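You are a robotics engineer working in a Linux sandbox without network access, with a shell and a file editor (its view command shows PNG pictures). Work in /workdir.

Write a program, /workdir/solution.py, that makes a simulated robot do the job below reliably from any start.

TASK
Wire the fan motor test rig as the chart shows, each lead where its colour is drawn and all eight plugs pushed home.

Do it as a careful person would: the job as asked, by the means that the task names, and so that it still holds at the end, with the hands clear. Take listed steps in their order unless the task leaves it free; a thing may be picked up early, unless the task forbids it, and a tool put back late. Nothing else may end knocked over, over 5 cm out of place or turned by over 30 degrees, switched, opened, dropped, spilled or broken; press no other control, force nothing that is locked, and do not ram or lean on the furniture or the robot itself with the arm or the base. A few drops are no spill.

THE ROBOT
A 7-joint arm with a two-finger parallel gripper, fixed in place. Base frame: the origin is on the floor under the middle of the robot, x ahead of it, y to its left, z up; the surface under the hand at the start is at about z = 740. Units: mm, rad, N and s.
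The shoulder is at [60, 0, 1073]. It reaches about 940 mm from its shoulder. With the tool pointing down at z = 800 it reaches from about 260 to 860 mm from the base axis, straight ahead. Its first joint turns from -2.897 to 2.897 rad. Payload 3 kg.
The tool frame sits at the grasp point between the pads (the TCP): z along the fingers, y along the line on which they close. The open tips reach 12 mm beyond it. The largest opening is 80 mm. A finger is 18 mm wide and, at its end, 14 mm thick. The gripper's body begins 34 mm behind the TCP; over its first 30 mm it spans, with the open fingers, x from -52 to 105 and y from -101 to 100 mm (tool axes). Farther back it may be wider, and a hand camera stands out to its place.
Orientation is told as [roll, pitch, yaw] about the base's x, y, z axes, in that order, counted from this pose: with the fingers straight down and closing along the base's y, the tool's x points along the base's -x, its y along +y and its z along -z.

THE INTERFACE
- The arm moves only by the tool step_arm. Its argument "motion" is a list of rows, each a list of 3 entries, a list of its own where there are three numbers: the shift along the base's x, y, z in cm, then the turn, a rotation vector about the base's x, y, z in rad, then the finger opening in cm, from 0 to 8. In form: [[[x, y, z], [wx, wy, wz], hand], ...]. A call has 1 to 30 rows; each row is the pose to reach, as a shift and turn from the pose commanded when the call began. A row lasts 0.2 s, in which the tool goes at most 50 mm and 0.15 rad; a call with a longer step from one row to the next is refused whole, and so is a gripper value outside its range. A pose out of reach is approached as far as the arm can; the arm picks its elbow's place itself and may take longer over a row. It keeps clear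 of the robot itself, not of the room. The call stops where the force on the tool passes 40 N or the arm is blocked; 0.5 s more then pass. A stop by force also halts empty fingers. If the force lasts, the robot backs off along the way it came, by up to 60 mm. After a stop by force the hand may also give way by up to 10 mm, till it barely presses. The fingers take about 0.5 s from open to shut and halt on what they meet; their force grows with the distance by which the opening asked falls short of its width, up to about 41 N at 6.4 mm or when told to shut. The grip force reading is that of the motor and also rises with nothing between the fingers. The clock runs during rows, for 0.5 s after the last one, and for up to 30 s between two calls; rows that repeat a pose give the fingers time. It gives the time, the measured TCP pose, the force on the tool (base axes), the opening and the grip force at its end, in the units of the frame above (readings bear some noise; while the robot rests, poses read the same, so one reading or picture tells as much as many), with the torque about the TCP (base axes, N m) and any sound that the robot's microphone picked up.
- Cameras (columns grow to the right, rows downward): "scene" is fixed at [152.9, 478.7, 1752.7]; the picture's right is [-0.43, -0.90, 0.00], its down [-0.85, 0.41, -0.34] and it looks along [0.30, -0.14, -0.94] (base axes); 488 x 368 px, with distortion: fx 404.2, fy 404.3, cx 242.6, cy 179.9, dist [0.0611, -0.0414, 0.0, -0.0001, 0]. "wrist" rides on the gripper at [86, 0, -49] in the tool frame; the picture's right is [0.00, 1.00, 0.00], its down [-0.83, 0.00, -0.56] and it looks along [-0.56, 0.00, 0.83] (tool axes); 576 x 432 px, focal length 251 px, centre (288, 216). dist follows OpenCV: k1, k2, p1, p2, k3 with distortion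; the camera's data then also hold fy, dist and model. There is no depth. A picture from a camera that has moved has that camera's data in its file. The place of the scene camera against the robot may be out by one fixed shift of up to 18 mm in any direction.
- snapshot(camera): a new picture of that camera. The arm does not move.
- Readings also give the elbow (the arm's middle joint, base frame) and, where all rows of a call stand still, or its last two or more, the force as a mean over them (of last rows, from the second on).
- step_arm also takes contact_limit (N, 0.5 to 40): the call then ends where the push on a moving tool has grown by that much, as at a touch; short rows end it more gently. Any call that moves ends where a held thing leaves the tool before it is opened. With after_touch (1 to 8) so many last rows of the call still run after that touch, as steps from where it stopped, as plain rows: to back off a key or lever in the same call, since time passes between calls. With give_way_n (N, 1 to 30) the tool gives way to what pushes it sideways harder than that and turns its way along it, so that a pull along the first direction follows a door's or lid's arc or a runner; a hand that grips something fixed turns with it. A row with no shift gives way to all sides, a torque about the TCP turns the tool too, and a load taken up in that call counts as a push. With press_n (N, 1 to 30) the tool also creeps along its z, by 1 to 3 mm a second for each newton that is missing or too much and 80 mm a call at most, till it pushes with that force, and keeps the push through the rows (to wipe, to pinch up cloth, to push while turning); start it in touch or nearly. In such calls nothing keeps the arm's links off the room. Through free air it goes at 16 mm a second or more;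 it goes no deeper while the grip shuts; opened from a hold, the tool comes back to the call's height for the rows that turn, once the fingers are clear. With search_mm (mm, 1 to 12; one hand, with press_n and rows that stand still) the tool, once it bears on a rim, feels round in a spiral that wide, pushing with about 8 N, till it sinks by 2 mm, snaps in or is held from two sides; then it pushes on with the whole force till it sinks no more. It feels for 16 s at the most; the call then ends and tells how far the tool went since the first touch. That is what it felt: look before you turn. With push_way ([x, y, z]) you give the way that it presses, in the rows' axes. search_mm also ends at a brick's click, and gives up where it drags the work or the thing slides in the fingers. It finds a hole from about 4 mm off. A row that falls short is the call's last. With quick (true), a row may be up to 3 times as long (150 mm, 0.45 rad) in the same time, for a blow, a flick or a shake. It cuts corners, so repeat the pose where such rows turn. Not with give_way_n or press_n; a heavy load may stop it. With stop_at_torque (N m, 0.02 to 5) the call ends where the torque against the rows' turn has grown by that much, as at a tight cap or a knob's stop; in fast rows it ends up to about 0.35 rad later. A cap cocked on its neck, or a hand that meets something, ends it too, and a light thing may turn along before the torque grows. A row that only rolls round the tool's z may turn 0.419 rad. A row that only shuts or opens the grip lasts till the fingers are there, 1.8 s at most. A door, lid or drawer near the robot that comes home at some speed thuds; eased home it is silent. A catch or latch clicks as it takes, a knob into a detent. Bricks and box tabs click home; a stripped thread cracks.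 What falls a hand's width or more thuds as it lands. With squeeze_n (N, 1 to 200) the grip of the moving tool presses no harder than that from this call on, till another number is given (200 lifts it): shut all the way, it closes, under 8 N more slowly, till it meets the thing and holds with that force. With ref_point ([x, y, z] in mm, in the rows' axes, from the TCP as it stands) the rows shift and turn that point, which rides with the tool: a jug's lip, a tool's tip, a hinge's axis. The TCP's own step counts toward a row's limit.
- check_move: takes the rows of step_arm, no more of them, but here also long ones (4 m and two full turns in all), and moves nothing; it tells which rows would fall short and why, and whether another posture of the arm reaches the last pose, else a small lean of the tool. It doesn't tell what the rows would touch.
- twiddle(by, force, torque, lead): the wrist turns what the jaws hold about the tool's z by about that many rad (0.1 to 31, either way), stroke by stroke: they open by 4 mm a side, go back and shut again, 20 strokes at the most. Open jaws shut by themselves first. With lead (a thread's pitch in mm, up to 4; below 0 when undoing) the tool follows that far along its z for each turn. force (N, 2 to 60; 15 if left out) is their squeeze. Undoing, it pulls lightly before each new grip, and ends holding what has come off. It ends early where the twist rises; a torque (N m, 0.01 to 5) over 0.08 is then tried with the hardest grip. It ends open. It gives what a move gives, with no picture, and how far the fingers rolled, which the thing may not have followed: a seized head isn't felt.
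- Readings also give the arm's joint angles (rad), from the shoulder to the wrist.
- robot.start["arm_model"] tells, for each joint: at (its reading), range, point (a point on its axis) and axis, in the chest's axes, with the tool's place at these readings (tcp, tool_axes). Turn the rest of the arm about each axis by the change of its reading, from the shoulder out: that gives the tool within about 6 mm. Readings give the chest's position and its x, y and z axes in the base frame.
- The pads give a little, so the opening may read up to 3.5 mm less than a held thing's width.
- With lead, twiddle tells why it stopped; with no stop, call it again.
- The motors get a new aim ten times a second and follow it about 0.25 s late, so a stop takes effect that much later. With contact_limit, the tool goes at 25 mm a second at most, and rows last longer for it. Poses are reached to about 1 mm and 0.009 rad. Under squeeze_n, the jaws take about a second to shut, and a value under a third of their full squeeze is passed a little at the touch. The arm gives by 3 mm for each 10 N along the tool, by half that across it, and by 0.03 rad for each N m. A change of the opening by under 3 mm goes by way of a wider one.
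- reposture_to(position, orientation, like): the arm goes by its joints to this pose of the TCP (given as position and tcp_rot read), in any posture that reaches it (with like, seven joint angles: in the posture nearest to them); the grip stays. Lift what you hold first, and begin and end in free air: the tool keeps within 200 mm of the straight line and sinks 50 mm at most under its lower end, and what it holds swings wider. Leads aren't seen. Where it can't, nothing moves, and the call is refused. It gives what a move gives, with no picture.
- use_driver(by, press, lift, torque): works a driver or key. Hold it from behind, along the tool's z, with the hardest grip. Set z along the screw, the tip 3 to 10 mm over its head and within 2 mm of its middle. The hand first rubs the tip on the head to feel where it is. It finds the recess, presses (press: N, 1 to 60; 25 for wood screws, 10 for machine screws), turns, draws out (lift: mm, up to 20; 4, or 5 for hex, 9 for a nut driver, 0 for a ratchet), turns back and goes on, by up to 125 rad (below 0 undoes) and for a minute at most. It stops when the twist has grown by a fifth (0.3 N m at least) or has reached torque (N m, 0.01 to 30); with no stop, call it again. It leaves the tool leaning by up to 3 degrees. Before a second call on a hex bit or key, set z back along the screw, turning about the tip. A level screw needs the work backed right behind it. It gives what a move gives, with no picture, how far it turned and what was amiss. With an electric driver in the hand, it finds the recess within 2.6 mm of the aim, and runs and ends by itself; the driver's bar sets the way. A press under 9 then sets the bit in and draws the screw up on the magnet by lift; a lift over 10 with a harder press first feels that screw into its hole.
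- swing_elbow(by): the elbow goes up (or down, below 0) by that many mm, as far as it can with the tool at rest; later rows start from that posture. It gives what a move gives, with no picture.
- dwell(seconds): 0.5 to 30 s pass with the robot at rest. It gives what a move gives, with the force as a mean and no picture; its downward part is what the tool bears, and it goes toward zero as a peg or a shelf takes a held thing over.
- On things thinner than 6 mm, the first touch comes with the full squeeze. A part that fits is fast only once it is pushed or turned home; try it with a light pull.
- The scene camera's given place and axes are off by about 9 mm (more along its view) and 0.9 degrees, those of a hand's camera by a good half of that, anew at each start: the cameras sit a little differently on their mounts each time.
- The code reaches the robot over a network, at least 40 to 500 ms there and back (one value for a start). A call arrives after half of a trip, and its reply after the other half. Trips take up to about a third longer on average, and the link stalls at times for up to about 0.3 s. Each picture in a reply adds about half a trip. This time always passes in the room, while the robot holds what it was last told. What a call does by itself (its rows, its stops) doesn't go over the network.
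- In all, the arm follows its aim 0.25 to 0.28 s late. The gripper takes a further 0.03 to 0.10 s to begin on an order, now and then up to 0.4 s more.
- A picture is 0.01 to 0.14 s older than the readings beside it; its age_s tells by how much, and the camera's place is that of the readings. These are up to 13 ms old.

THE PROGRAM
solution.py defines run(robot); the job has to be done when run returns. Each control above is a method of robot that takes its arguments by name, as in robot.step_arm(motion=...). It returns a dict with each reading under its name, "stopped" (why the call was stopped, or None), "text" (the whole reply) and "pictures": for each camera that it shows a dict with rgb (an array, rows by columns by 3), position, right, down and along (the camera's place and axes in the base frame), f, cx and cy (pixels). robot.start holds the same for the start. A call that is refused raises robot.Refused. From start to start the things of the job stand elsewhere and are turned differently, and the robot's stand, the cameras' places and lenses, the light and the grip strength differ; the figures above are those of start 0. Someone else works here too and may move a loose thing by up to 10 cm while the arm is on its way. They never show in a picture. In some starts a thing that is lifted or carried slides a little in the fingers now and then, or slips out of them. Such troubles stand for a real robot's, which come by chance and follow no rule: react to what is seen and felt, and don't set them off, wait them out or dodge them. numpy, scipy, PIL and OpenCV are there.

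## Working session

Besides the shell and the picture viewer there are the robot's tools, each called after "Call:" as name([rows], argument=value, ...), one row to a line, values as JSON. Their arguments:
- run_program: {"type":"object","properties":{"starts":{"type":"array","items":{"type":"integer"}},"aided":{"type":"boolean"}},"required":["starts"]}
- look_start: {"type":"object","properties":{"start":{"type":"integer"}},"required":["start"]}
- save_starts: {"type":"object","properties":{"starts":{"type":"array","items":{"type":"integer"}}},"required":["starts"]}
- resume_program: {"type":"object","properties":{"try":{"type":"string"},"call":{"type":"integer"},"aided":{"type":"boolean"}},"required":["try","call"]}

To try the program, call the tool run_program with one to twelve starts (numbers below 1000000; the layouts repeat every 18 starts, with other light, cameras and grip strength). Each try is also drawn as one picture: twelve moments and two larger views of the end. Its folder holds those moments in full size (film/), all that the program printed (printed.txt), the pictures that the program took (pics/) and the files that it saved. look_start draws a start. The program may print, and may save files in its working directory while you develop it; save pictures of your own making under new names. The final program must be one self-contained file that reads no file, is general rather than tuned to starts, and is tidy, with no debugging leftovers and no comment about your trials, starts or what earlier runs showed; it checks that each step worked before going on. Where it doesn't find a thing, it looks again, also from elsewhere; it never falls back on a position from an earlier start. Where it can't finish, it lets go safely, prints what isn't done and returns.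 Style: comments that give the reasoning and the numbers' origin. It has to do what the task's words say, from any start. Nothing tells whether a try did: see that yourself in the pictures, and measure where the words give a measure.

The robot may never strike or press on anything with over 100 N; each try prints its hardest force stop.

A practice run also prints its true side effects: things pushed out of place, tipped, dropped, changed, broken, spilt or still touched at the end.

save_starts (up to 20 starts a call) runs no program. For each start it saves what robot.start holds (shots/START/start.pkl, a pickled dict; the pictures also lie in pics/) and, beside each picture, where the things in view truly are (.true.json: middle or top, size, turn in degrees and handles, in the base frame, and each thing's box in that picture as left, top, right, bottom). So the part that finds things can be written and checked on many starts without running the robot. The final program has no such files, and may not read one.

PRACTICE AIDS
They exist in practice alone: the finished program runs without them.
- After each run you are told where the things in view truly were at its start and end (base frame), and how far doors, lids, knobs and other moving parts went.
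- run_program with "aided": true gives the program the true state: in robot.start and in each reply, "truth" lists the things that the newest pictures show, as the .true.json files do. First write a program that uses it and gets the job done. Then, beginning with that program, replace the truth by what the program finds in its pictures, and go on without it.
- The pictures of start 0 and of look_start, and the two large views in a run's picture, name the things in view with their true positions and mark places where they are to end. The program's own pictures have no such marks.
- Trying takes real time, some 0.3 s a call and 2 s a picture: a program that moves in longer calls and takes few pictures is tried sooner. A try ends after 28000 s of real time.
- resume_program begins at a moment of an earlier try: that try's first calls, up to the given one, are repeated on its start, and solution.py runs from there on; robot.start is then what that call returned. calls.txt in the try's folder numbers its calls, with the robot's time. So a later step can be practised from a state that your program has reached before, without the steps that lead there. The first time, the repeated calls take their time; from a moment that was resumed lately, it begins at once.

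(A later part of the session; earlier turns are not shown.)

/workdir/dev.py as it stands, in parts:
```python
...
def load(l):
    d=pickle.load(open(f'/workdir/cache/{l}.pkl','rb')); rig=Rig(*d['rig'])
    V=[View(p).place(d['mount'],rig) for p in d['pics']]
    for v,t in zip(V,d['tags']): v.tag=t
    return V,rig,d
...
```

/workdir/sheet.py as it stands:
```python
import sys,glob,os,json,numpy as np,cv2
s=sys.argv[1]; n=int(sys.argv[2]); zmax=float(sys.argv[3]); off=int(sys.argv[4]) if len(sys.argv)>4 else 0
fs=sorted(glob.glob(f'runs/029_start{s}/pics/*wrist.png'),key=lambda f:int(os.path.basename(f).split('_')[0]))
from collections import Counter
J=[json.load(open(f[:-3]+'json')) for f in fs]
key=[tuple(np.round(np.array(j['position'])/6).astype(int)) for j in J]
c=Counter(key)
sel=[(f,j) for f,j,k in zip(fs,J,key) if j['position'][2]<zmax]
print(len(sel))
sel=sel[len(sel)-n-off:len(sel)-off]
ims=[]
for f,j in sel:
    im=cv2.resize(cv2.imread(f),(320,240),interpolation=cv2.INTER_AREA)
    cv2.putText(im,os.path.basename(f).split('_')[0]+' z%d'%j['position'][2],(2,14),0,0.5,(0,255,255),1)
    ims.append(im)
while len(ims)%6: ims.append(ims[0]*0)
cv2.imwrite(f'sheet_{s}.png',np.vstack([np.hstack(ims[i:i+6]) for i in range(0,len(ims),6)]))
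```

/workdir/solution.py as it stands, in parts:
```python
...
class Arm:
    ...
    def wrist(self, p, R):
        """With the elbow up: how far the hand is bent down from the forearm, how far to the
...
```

View /workdir/sheet_203.png

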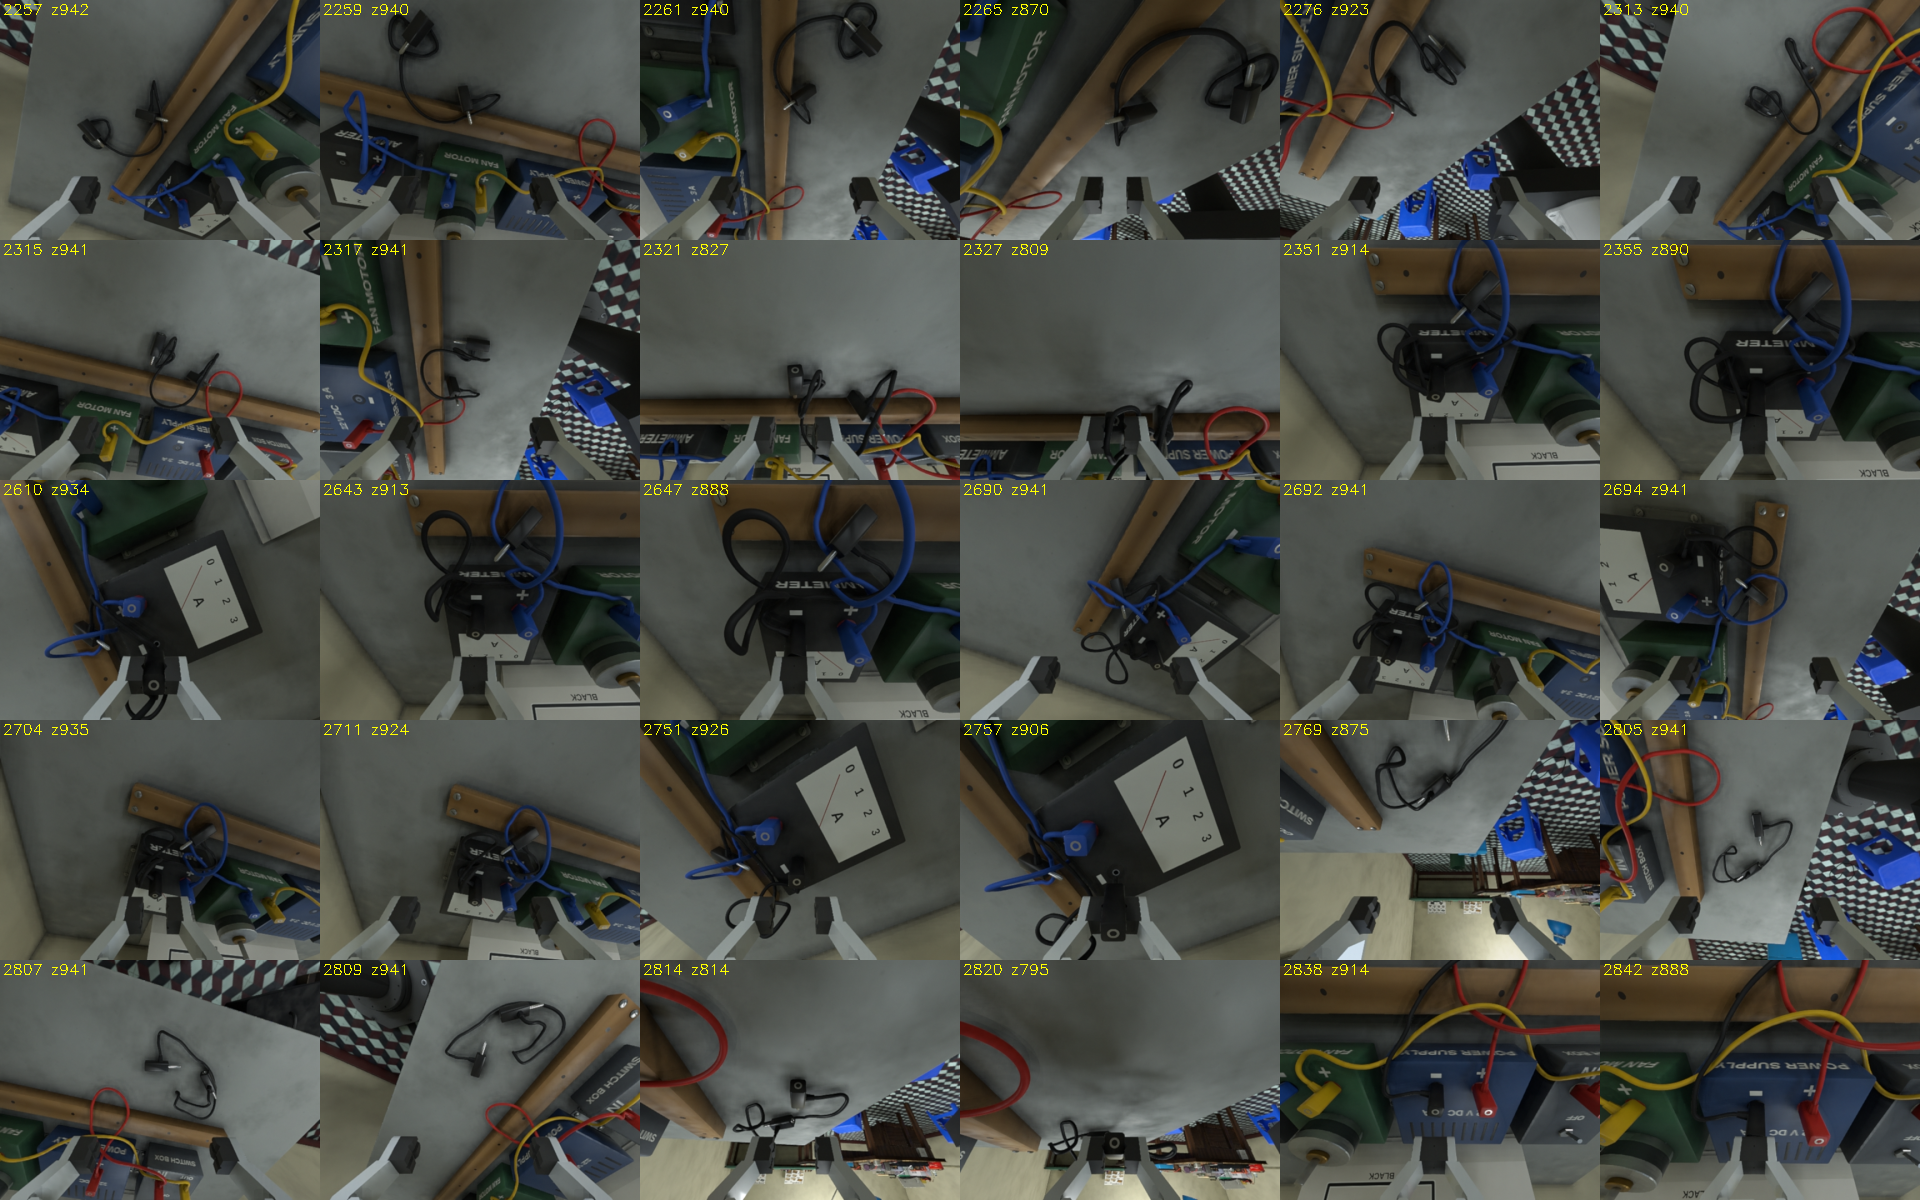

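View /workdir/sheet_206.png

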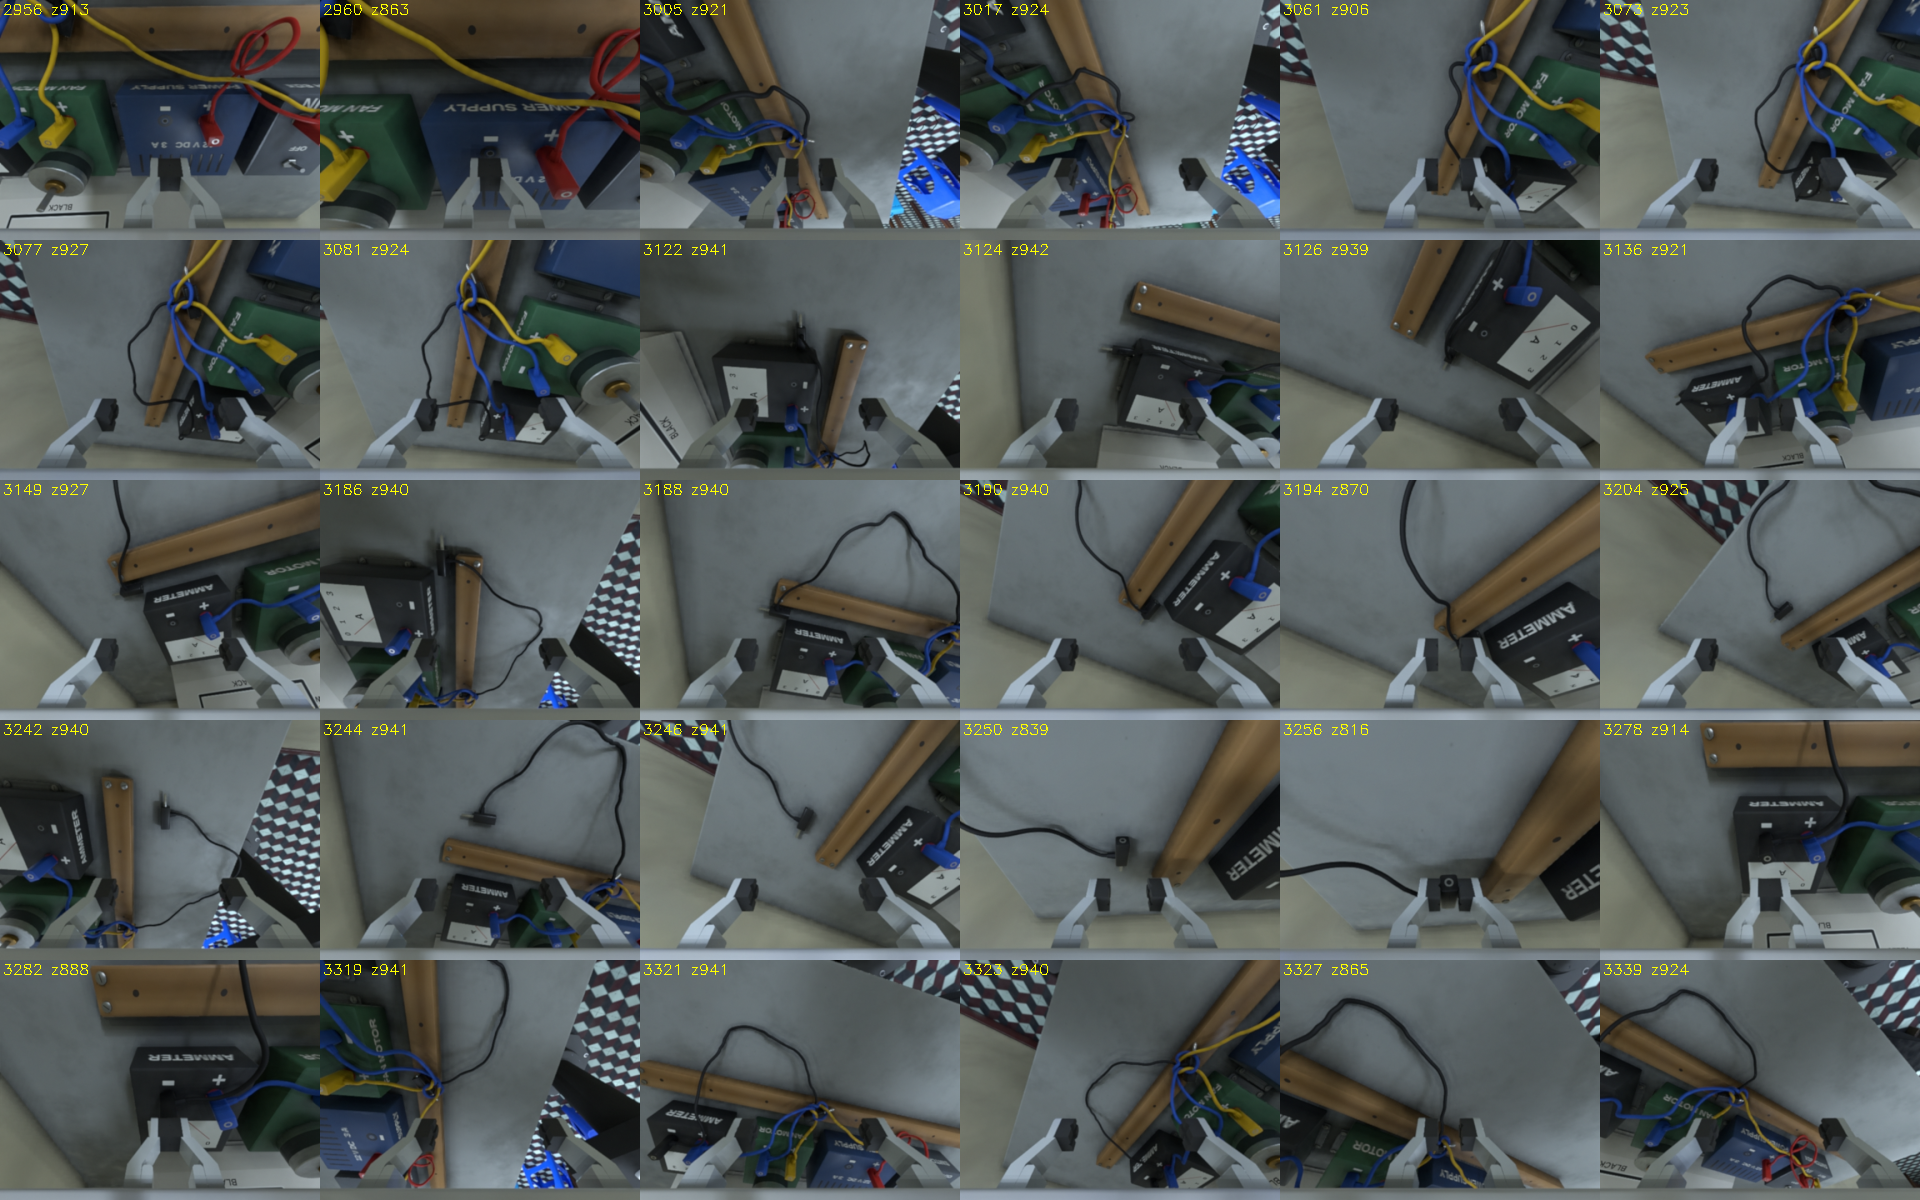

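```bash
cd /workdir; sed -n '2085,2100p;2835,2850p' runs/029_start209/calls.txt | tr '\n' ';'; python - <<'E'
import glob,os,json,numpy as np,cv2
s=209
fs=sorted(glob.glob(f'runs/029_start{s}/pics/*wrist.png'),key=lambda f:int(os.path.basename(f).split('_')[0]))
num=lambda f:int(os.path.basename(f).split('_')[0])
sel=[f for f in fs if num(f) in (2892,2900,3029,3034,3169,3220)]
ims=[cv2.resize(cv2.imread(f)[150:400,130:460],None,fx=2,fy=2,interpolation=cv2.INTER_CUBIC) for f in sel]
cv2.imwrite('z209.png',np.vstack([np.hstack(ims[:3]),np.hstack(ims[3:])]))
E
python sheet.py 209 30 945 30; sed -n 522,572p solution.py; sed -n 960,1016p solution.py; sed -n 300,328p solution.py
```

```text
2085 4578.8 s snapshot;2086 4582.3 s step_arm;2087 4582.5 s snapshot;2088 4587.6 s step_arm;2089 4587.9 s check_move;2090 4589.2 s step_arm;2091 4589.5 s snapshot;2092 4592.2 s step_arm;2093 4593.7 s step_arm;2094 4594.9 s step_arm;2095 4597.0 s step_arm;2096 4599.4 s step_arm;2097 4599.6 s snapshot;2098 4600.7 s step_arm;2099 4603.7 s step_arm;2100 4603.9 s snapshot;2835 5926.0 s snapshot;2836 5928.3 s step_arm;2837 5928.6 s snapshot;2838 5930.9 s step_arm;2839 5931.1 s snapshot;2840 5933.5 s step_arm;2841 5933.7 s snapshot;2842 5936.0 s step_arm;2843 5936.3 s snapshot;2844 5941.2 s step_arm;2845 5943.3 s step_arm;2846 5943.6 s snapshot;2847 5945.7 s step_arm;2848 5945.9 s snapshot;2849 5948.1 s step_arm;2850 5948.3 s snapshot;236


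class Plug:
    def __init__(self, colour, centre, R, quality=1.0):
        self.colour, self.centre, self.R = colour, np.asarray(centre, float), R
        self.quality = quality             # the share of its outline that the pictures bear out
        self.sure = 0.0                    # how clearly they tell the pin's end from the tail
        self.proud = False                 # whether a finger found it in a socket, but not home

    def at(self, *local):
        return self.centre + np.stack(np.broadcast_arrays(*local), -1) @ self.R.T

    @property
    def known(self):
        return self.quality > 0.45

    @property
    def axis(self):
        return self.R[:, 0]

    @property
    def stands(self):
        """Whether it stands on its pin."""
        return self.axis[2] < -0.9

    @property
    def tip(self):
        return self.at(HALF[0] + PIN_LENGTH, 0, 0)

    @property
    def outlet(self):
        """Where the cable leaves, and which way."""
        return self.at(SLEEVE_X, HALF[1], 0), self.R[:, 1]

    def in_hole(self):
        """Whether the pin is in a socket or in a hole of the rail."""
        off = MARKS - self.tip
        return self.stands and ((np.hypot(off[:, 0], off[:, 1]) < 5) & (off[:, 2] > 5)).any()

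    def sunk(self):
        """How deep the body or the pin would be in a fixed thing, were this pose right."""
        spine = self.at(np.linspace(-12, 12, 4), 0, 0)
        body = (ground(spine) - spine[:, 2]).max() + 5
        pin = self.at(HALF[0] + 0.7 * PIN_LENGTH, 0, 0)
        return max(body, 0 if self.in_hole() else ground(pin) - pin[2])

    def holds(self, points, rim):
        return (np.abs((points - self.centre) @ self.R) < HALF + rim).all(-1)


def sample(image, pixels, border=0):
        return rows

    def can(self, poses):
        """Whether the arm, from where it is, gets through all these poses."""
        return "would fall short" not in self.robot.check_move(motion=self.rows(self.steps(poses, 400, 0.9)[:30]))

    def go(self, *poses, step=45.0, rest=0, **options):
        """Move through the poses, by step mm a row at most. False if the move ended early."""
        todo = self.steps(poses or [(self.p, self.R)], step, 0.14)
        todo += todo[-1:] * rest
        while todo:
            # 20 rows turn by less than half a turn, so that their vectors are unambiguous.
            count = 20 if np.linalg.norm(turn_of(todo[:20][-1][1] @ self.R.T)) > 1.0 else 30
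            part, todo = todo[:count], todo[count:]
            self.reply = self.robot.step_arm(motion=self.rows(part), **options)
            p, R = self.measured()
            if (self.reply["stopped"] or np.linalg.norm(p - part[-1][0]) > 9
                    or np.linalg.norm(turn_of(R @ part[-1][1].T)) > 0.07):
                self.p, self.R = p, R
                return False
            self.p, self.R = part[-1]
        return True

    def shift(self, by, **options):
        return self.go((self.p + by, self.R), **options)

    def grip(self, opening):
        """Set the fingers' opening and give the width that they come to."""
        self.opening = opening
        # A stop by force halts the fingers too.
        if not self.go(rest=3):
            self.go(rest=3)
        return self.width

    @property
    def width(self):
        return self.reply["grip_width"]

    @property
    def force(self):
        return np.array(self.reply["force"]) @ self.rig.R

    def press(self, force, search=None):
        """Push straight down with this force, feeling round for a hole if asked. True at a snap."""
        options = {"search_mm": search} if search else {}
        self.reply = self.robot.step_arm(motion=self.rows([(self.p, self.R)] * 10), press_n=force,
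                                         push_way=[0, 0, -1], **options)
        self.p, self.R = self.measured()
        return "snap" in self.reply["text"]

    def picture(self):
        """A placed view from the hand; it also corrects where the tool is taken to be."""
        view = View(self.robot.snapshot(camera="wrist")["pictures"]["wrist"]).place(self.mount, self.rig)
        self.bias = self.bias + view.tool_p - self.measured()[0]
        self.p, self.R = view.tool_p, view.tool_R
        return view



def fingertips(views):
    """Two masks on the wide open fingertips: the faces that show no edge in these views
    (one view aside), and the pads, which are dark in all of them."""
    view = views[0]
    tips = np.zeros(view.size[::-1], "u1")
    for side in (-1, 1):
        corners = np.array(list(product((-8, 8), (40 * side, 54 * side), (-12, 11)))) @ view.tool_R.T + view.tool_p
        cv2.fillConvexPoly(tips, cv2.convexHull(view.project(corners).astype("i4")), 1)
    edges = np.sort([edge_strength(view) for view in views], 0)[-2] > 0.02
    bright = np.any([view.rgb.max(-1) > 0.75 * np.median(view.rgb) for view in views], 0)
    return (tips > 0) & ~grown(edges, 3), (tips > 0) & ~grown(bright, 3)


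def caught_side(view, tips):
    """The side (along the tool's y) of the finger that a cable hangs on, or 0.

    A coloured one shows in front of the grey pad. Any one's outline crosses the plain faces
    with hundreds of pixels, where shadows make a few dozen."""
    plain, pads = tips
    coloured = np.ptp(np.log(view.rgb.astype("f4") + 15), axis=-1) > 0.6
    for marks, least in ((pads & coloured, 15), (plain & (edge_strength(view) > 0.04), 60)):
        columns = np.nonzero(marks)[1]
        if len(columns) > least:
            return np.sign(np.median(columns) - view.K[0, 2])
    return 0
```

View /workdir/z209.png

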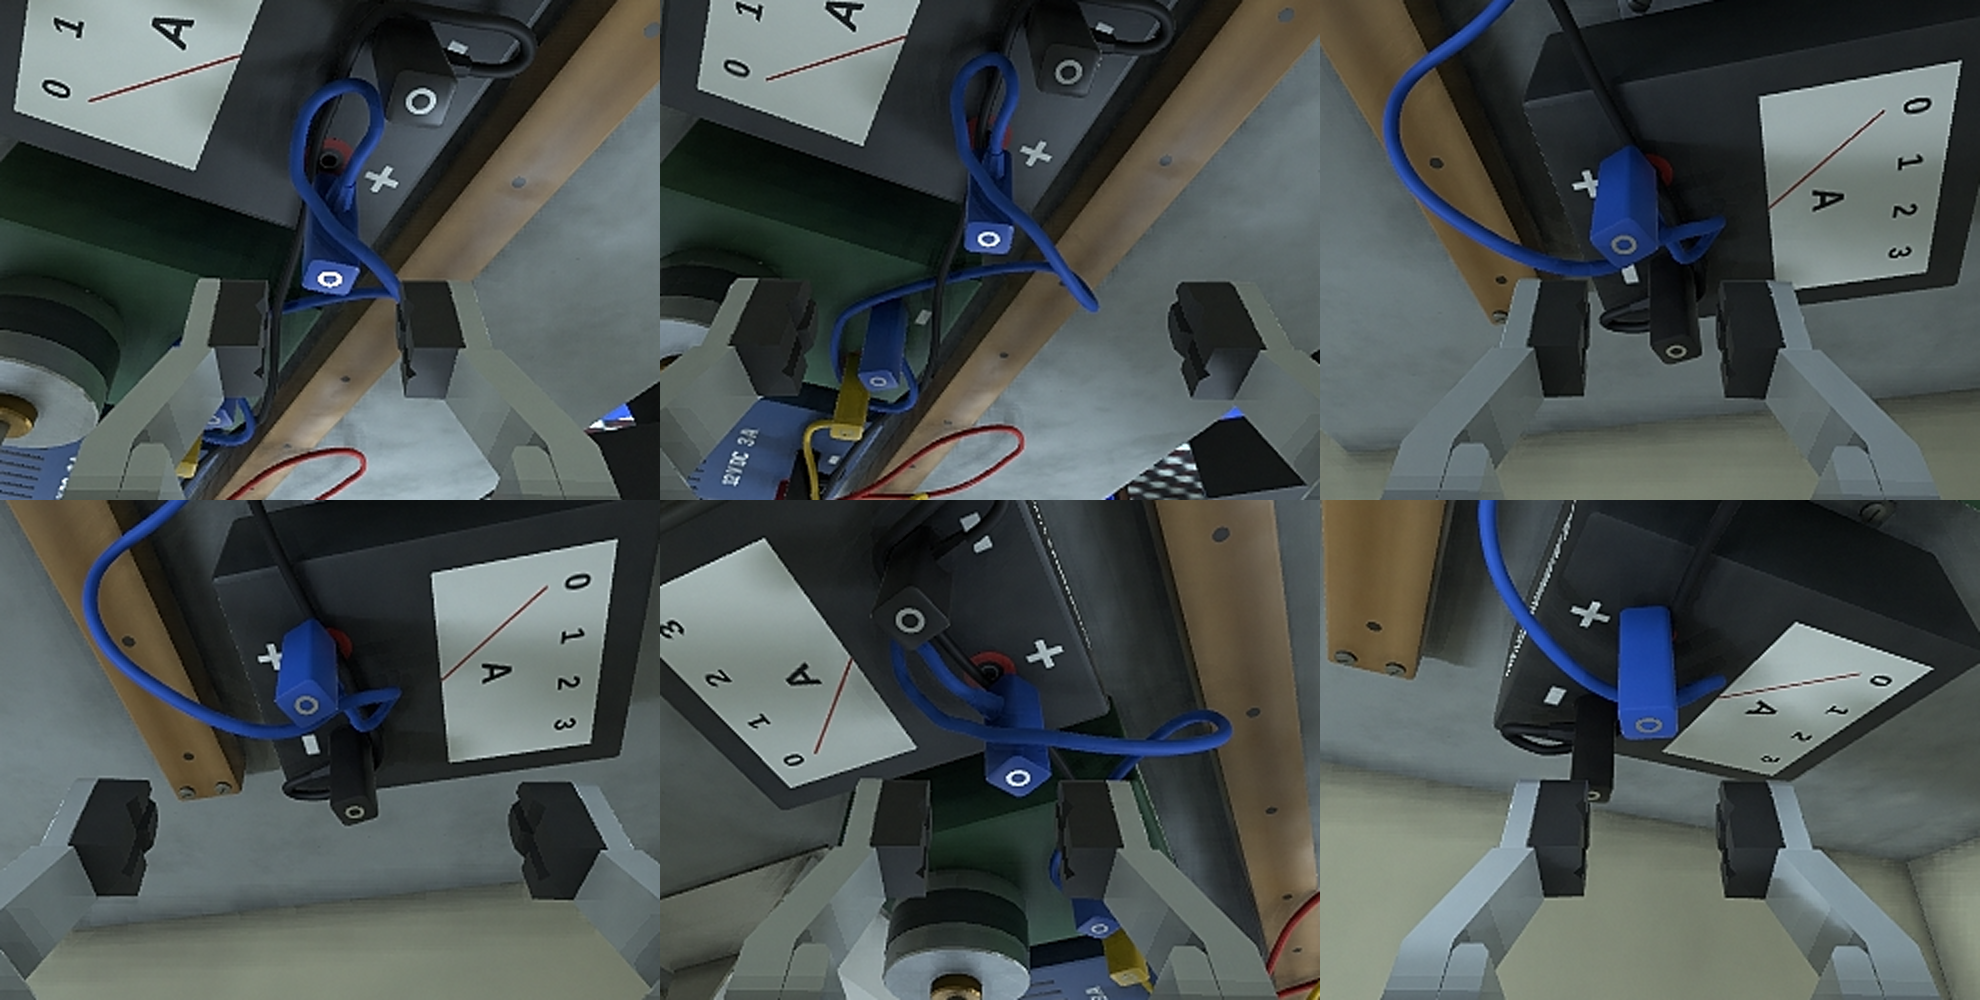

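```bash
cd /workdir; python - <<'E'
import glob,os,time,collections
runs=collections.defaultdict(list)
for d in sorted(glob.glob('runs/*')):
    runs[os.path.basename(d)[:3]].append(d)
for k,ds in runs.items():
    info=[]
    for d in ds:
        try:
            L=open(d+'/calls.txt').read().strip().split('\n'); info.append((len(L),float(L[-1].split()[1])))
        except Exception as e: pass
    st=os.stat(ds[0])
    print(k,len(ds),os.path.basename(ds[0]),time.strftime('%d %H:%M',time.gmtime(st.st_mtime)),time.strftime('%H:%M',time.gmtime(st.st_ctime)),'calls',sum(i[0] for i in info),'max t',max([i[1] for i in info] or [0]))
E
python - <<'E'
import glob,os,json,numpy as np,cv2
s=210
fs=sorted(glob.glob(f'/workdir/runs/029_start{s}/pics/*wrist.png'),key=lambda f:int(os.path.basename(f).split('_')[0]))
num=lambda f:int(os.path.basename(f).split('_')[0])
J={f:json.load(open(f[:-3]+'json')) for f in fs}
low=[f for f in fs if J[f]['position'][2]<935]
print([num(f) for f in low[-12:]])
i=fs.index(low[-1])
sel=low[-8:]+fs[i+1:i+40:4]+fs[-60::10]
ims=[]
for f in sel[:24]:
    im=cv2.resize(cv2.imread(f),(320,240),interpolation=cv2.INTER_AREA)
    cv2.putText(im,'%d z%d'%(num(f),J[f]['position'][2]),(2,14),0,0.5,(0,255,255),1); ims.append(im)
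while len(ims)%6: ims.append(ims[0]*0)
cv2.imwrite('/workdir/sheet_210.png',np.vstack([np.hstack(ims[i:i+6]) for i in range(0,len(ims),6)]))
E
ls runs/029_start210/film; sed -n 1,31p solution.py; sed -n 105,124p solution.py; sed -n 1028,1066p solution.py
```

```text
002 1 002_start0 22 14:13 14:13 calls 25 max t 24.5
004 1 004_start36 22 14:16 14:16 calls 59 max t 81.4
005 2 005_start10 22 14:22 14:22 calls 96 max t 57.9
006 1 006_start15 22 14:24 14:24 calls 54 max t 95.6
007 1 007_start15 22 14:30 14:30 calls 28 max t 30.1
008 1 008_start15 22 14:32 14:32 calls 43 max t 49.9
009 2 009_start24 22 14:34 14:34 calls 78 max t 54.9
010 8 010_start54 22 14:36 14:36 calls 288 max t 54.9
011 8 011_start63 22 14:37 14:37 calls 288 max t 59.1
012 3 012_start0 22 15:59 15:59 calls 668 max t 428.1
013 10 013_start0 22 17:13 17:13 calls 18004 max t 3779.4
014 8 014_start0 22 17:41 17:41 calls 2754 max t 830.3
015 3 015_start10 22 17:58 17:58 calls 96 max t 84.5
016 1 016_start6 22 18:00 18:00 calls 28 max t 74.8
017 6 017_start0 22 18:20 18:20 calls 1658 max t 671.0
018 8 018_start0 22 19:17 19:17 calls 10896 max t 3430.8
019 1 019_start5 22 20:17 20:17 calls 355 max t 740.1
020 1 020_start9 22 20:43 20:43 calls 1040 max t 2012.6
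021 1 021_start5 22 21:00 21:00 calls 358 max t 744.2
022 1 022_start9 22 21:08 21:08 calls 1151 max t 2231.8
023 12 023_start1 22 22:12 22:12 calls 10859 max t 4669.6
024 1 024_start17 23 00:20 00:20 calls 185 max t 472.6
025 1 025_start9 23 00:51 00:51 calls 574 max t 1297.7
026 8 026_start73 23 02:09 02:09 calls 11071 max t 4469.9
027 12 027_start100 23 05:39 05:39 calls 26790 max t 8163.6
028 6 028_start109 23 08:44 08:44 calls 3957 max t 6868.0
029 12 029_start199 23 10:54 10:54 calls 27172 max t 7593.0
[1534, 1538, 1542, 1554, 1558, 1562, 1574, 1579, 1583, 1643, 1648, 1694]
00_0s.png
01_111s.png
02_188s.png
03_395s.png
04_767s.png
05_1062s.png
06_1464s.png
07_1805s.png
08_2466s.png
09_3363s.png
10_3728s.png
11_4279s.png
"""Wire the fan motor test rig as its chart shows.

The rig is found by its colours, and the hand's camera is calibrated on its sockets. Pictures
from many places are carved into a cloud of points for each lead, in which plugs and cables are
made out. The robot then takes the least risky step, looks again, and so on till all is done:

  connect    take a plug, feel its pin into the socket, and press it home with the fingertips;
  lay_out    lay a plug that can't be inserted from any free grasp on the open table;
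  fetch      lift a plug that the fingers can't get at out by its cable;
  pull_out   unplug a lead's first plug again, if its second can't be freed otherwise.

Units are mm, rad and N.
"""
from collections import Counter
from functools import cache
from itertools import product, takewhile
from types import SimpleNamespace

import cv2
import numpy as np
from scipy import ndimage
from scipy.optimize import least_squares
from scipy.sparse import csgraph
from scipy.spatial import cKDTree
from scipy.spatial.transform import Rotation

UP = np.array([0.0, 0.0, 1.0])
TOOL_DOWN = np.diag([-1.0, 1.0, -1.0])     # the tool's axes at tcp_rot = 0
TABLE_Z = 740.0                            # from the task; refined with the rig




def ramp(value, low, high):
    """0 at low, 1 at high, straight between."""
    return np.clip((value - low) / (high - low), 0, 1)


# The rig in its own frame: origin on the table below the middle of the row of
# sockets, x towards the chart, y to the left. All sizes were triangulated from
# hand camera pictures of the rig.
BOX_TOP, RAIL_TOP = 52.0, 22.0
BOX_X = (-32.0, 107.0)
BOX_Y = {"switch": (181.0, 283.0), "supply": (5.0, 155.0), "motor": (-131.0, -21.0),
         "meter": (-283.0, -169.0)}
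RAIL_X, RAIL_Y = (-103.0, -67.0), (-310.0, 310.0)
SOCKET_Y = (255.0, 209.0, 103.0, 57.0, -53.0, -99.0, -203.0, -249.0)
SOCKET_NAMES = ("switch OUT", "switch IN", "supply +", "supply -", "motor +", "motor -", "ammeter +", "ammeter -")
HOLE_X, HOLE_Y = -85.0, (276.0, 204.0, 116.0, 44.0, -44.0, -116.0, -204.0, -276.0)




def lattice(*axes):
    return np.stack(np.meshgrid(*axes, indexing="ij"), -1).reshape(-1, len(axes))


def finger_points(opening):
    """Points on both fingers, in the tool's frame."""
    xs = np.linspace(-9, 9, 5)
    one = np.vstack([lattice(xs, np.linspace(0, 14, 4), [12, 5, -2, -9]), lattice(xs[::2], [10, 20], [-19]),
                     lattice(xs[::2], [12, 25], [-28])]) + [0, opening / 2, 0]
    return np.vstack([one, one * [1, -1, 1]])


def body_points():
    """Points on the gripper's body, its camera and the wrist, in the tool's frame.

    The spans are the task's; the corners were found by touching the table at a slant."""
    ys, ring = np.linspace(-101, 101, 21), np.linspace(0, 2 * np.pi, 24, endpoint=False)
    section = [(x, -34) for x in np.linspace(-32, 32, 7)]
    section += [(-43, -40), (-53, -46), (-53, -65), (-53, -90), (32, -50), (32, -70), (32, -90)]
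    camera = [(70, -48), (80, -42), (93, -46), (100, -52), (105, -59), (114, -70), (112, -88), (70, -75), (50, -90)]
    return np.array([(x, y, z) for x, z in section for y in ys]
                    + [(x, y, z) for x, z in camera for y in (-17, -6, 6, 17)]
                    + [(60 * np.cos(a), 60 * np.sin(a), z) for a in ring for z in (-110, -140, -180, -230, -290)])


BODY = body_points()
PLUG_POINTS = np.vstack([lattice(np.linspace(-17, 17, 18), np.linspace(-7, 7, 8), [-7, 7]),
                         lattice(np.linspace(-17, 17, 18), [-7, 7], np.linspace(-7, 7, 8)),
                         lattice([-17, 17], np.linspace(-7, 7, 8), np.linspace(-7, 7, 8)),
                         lattice(np.linspace(17, 35, 10), [-1, 1], [-1, 1]),
                         lattice([SLEEVE_X - 2, SLEEVE_X + 2], np.linspace(7, 16, 6), [-2, 2])])


def posed(points, p, R):
    """Points of the tool's frame, at one pose or at many."""
    return points.astype("f4") @ np.swapaxes(R, -1, -2).astype("f4") + p[..., None, :].astype("f4")
```

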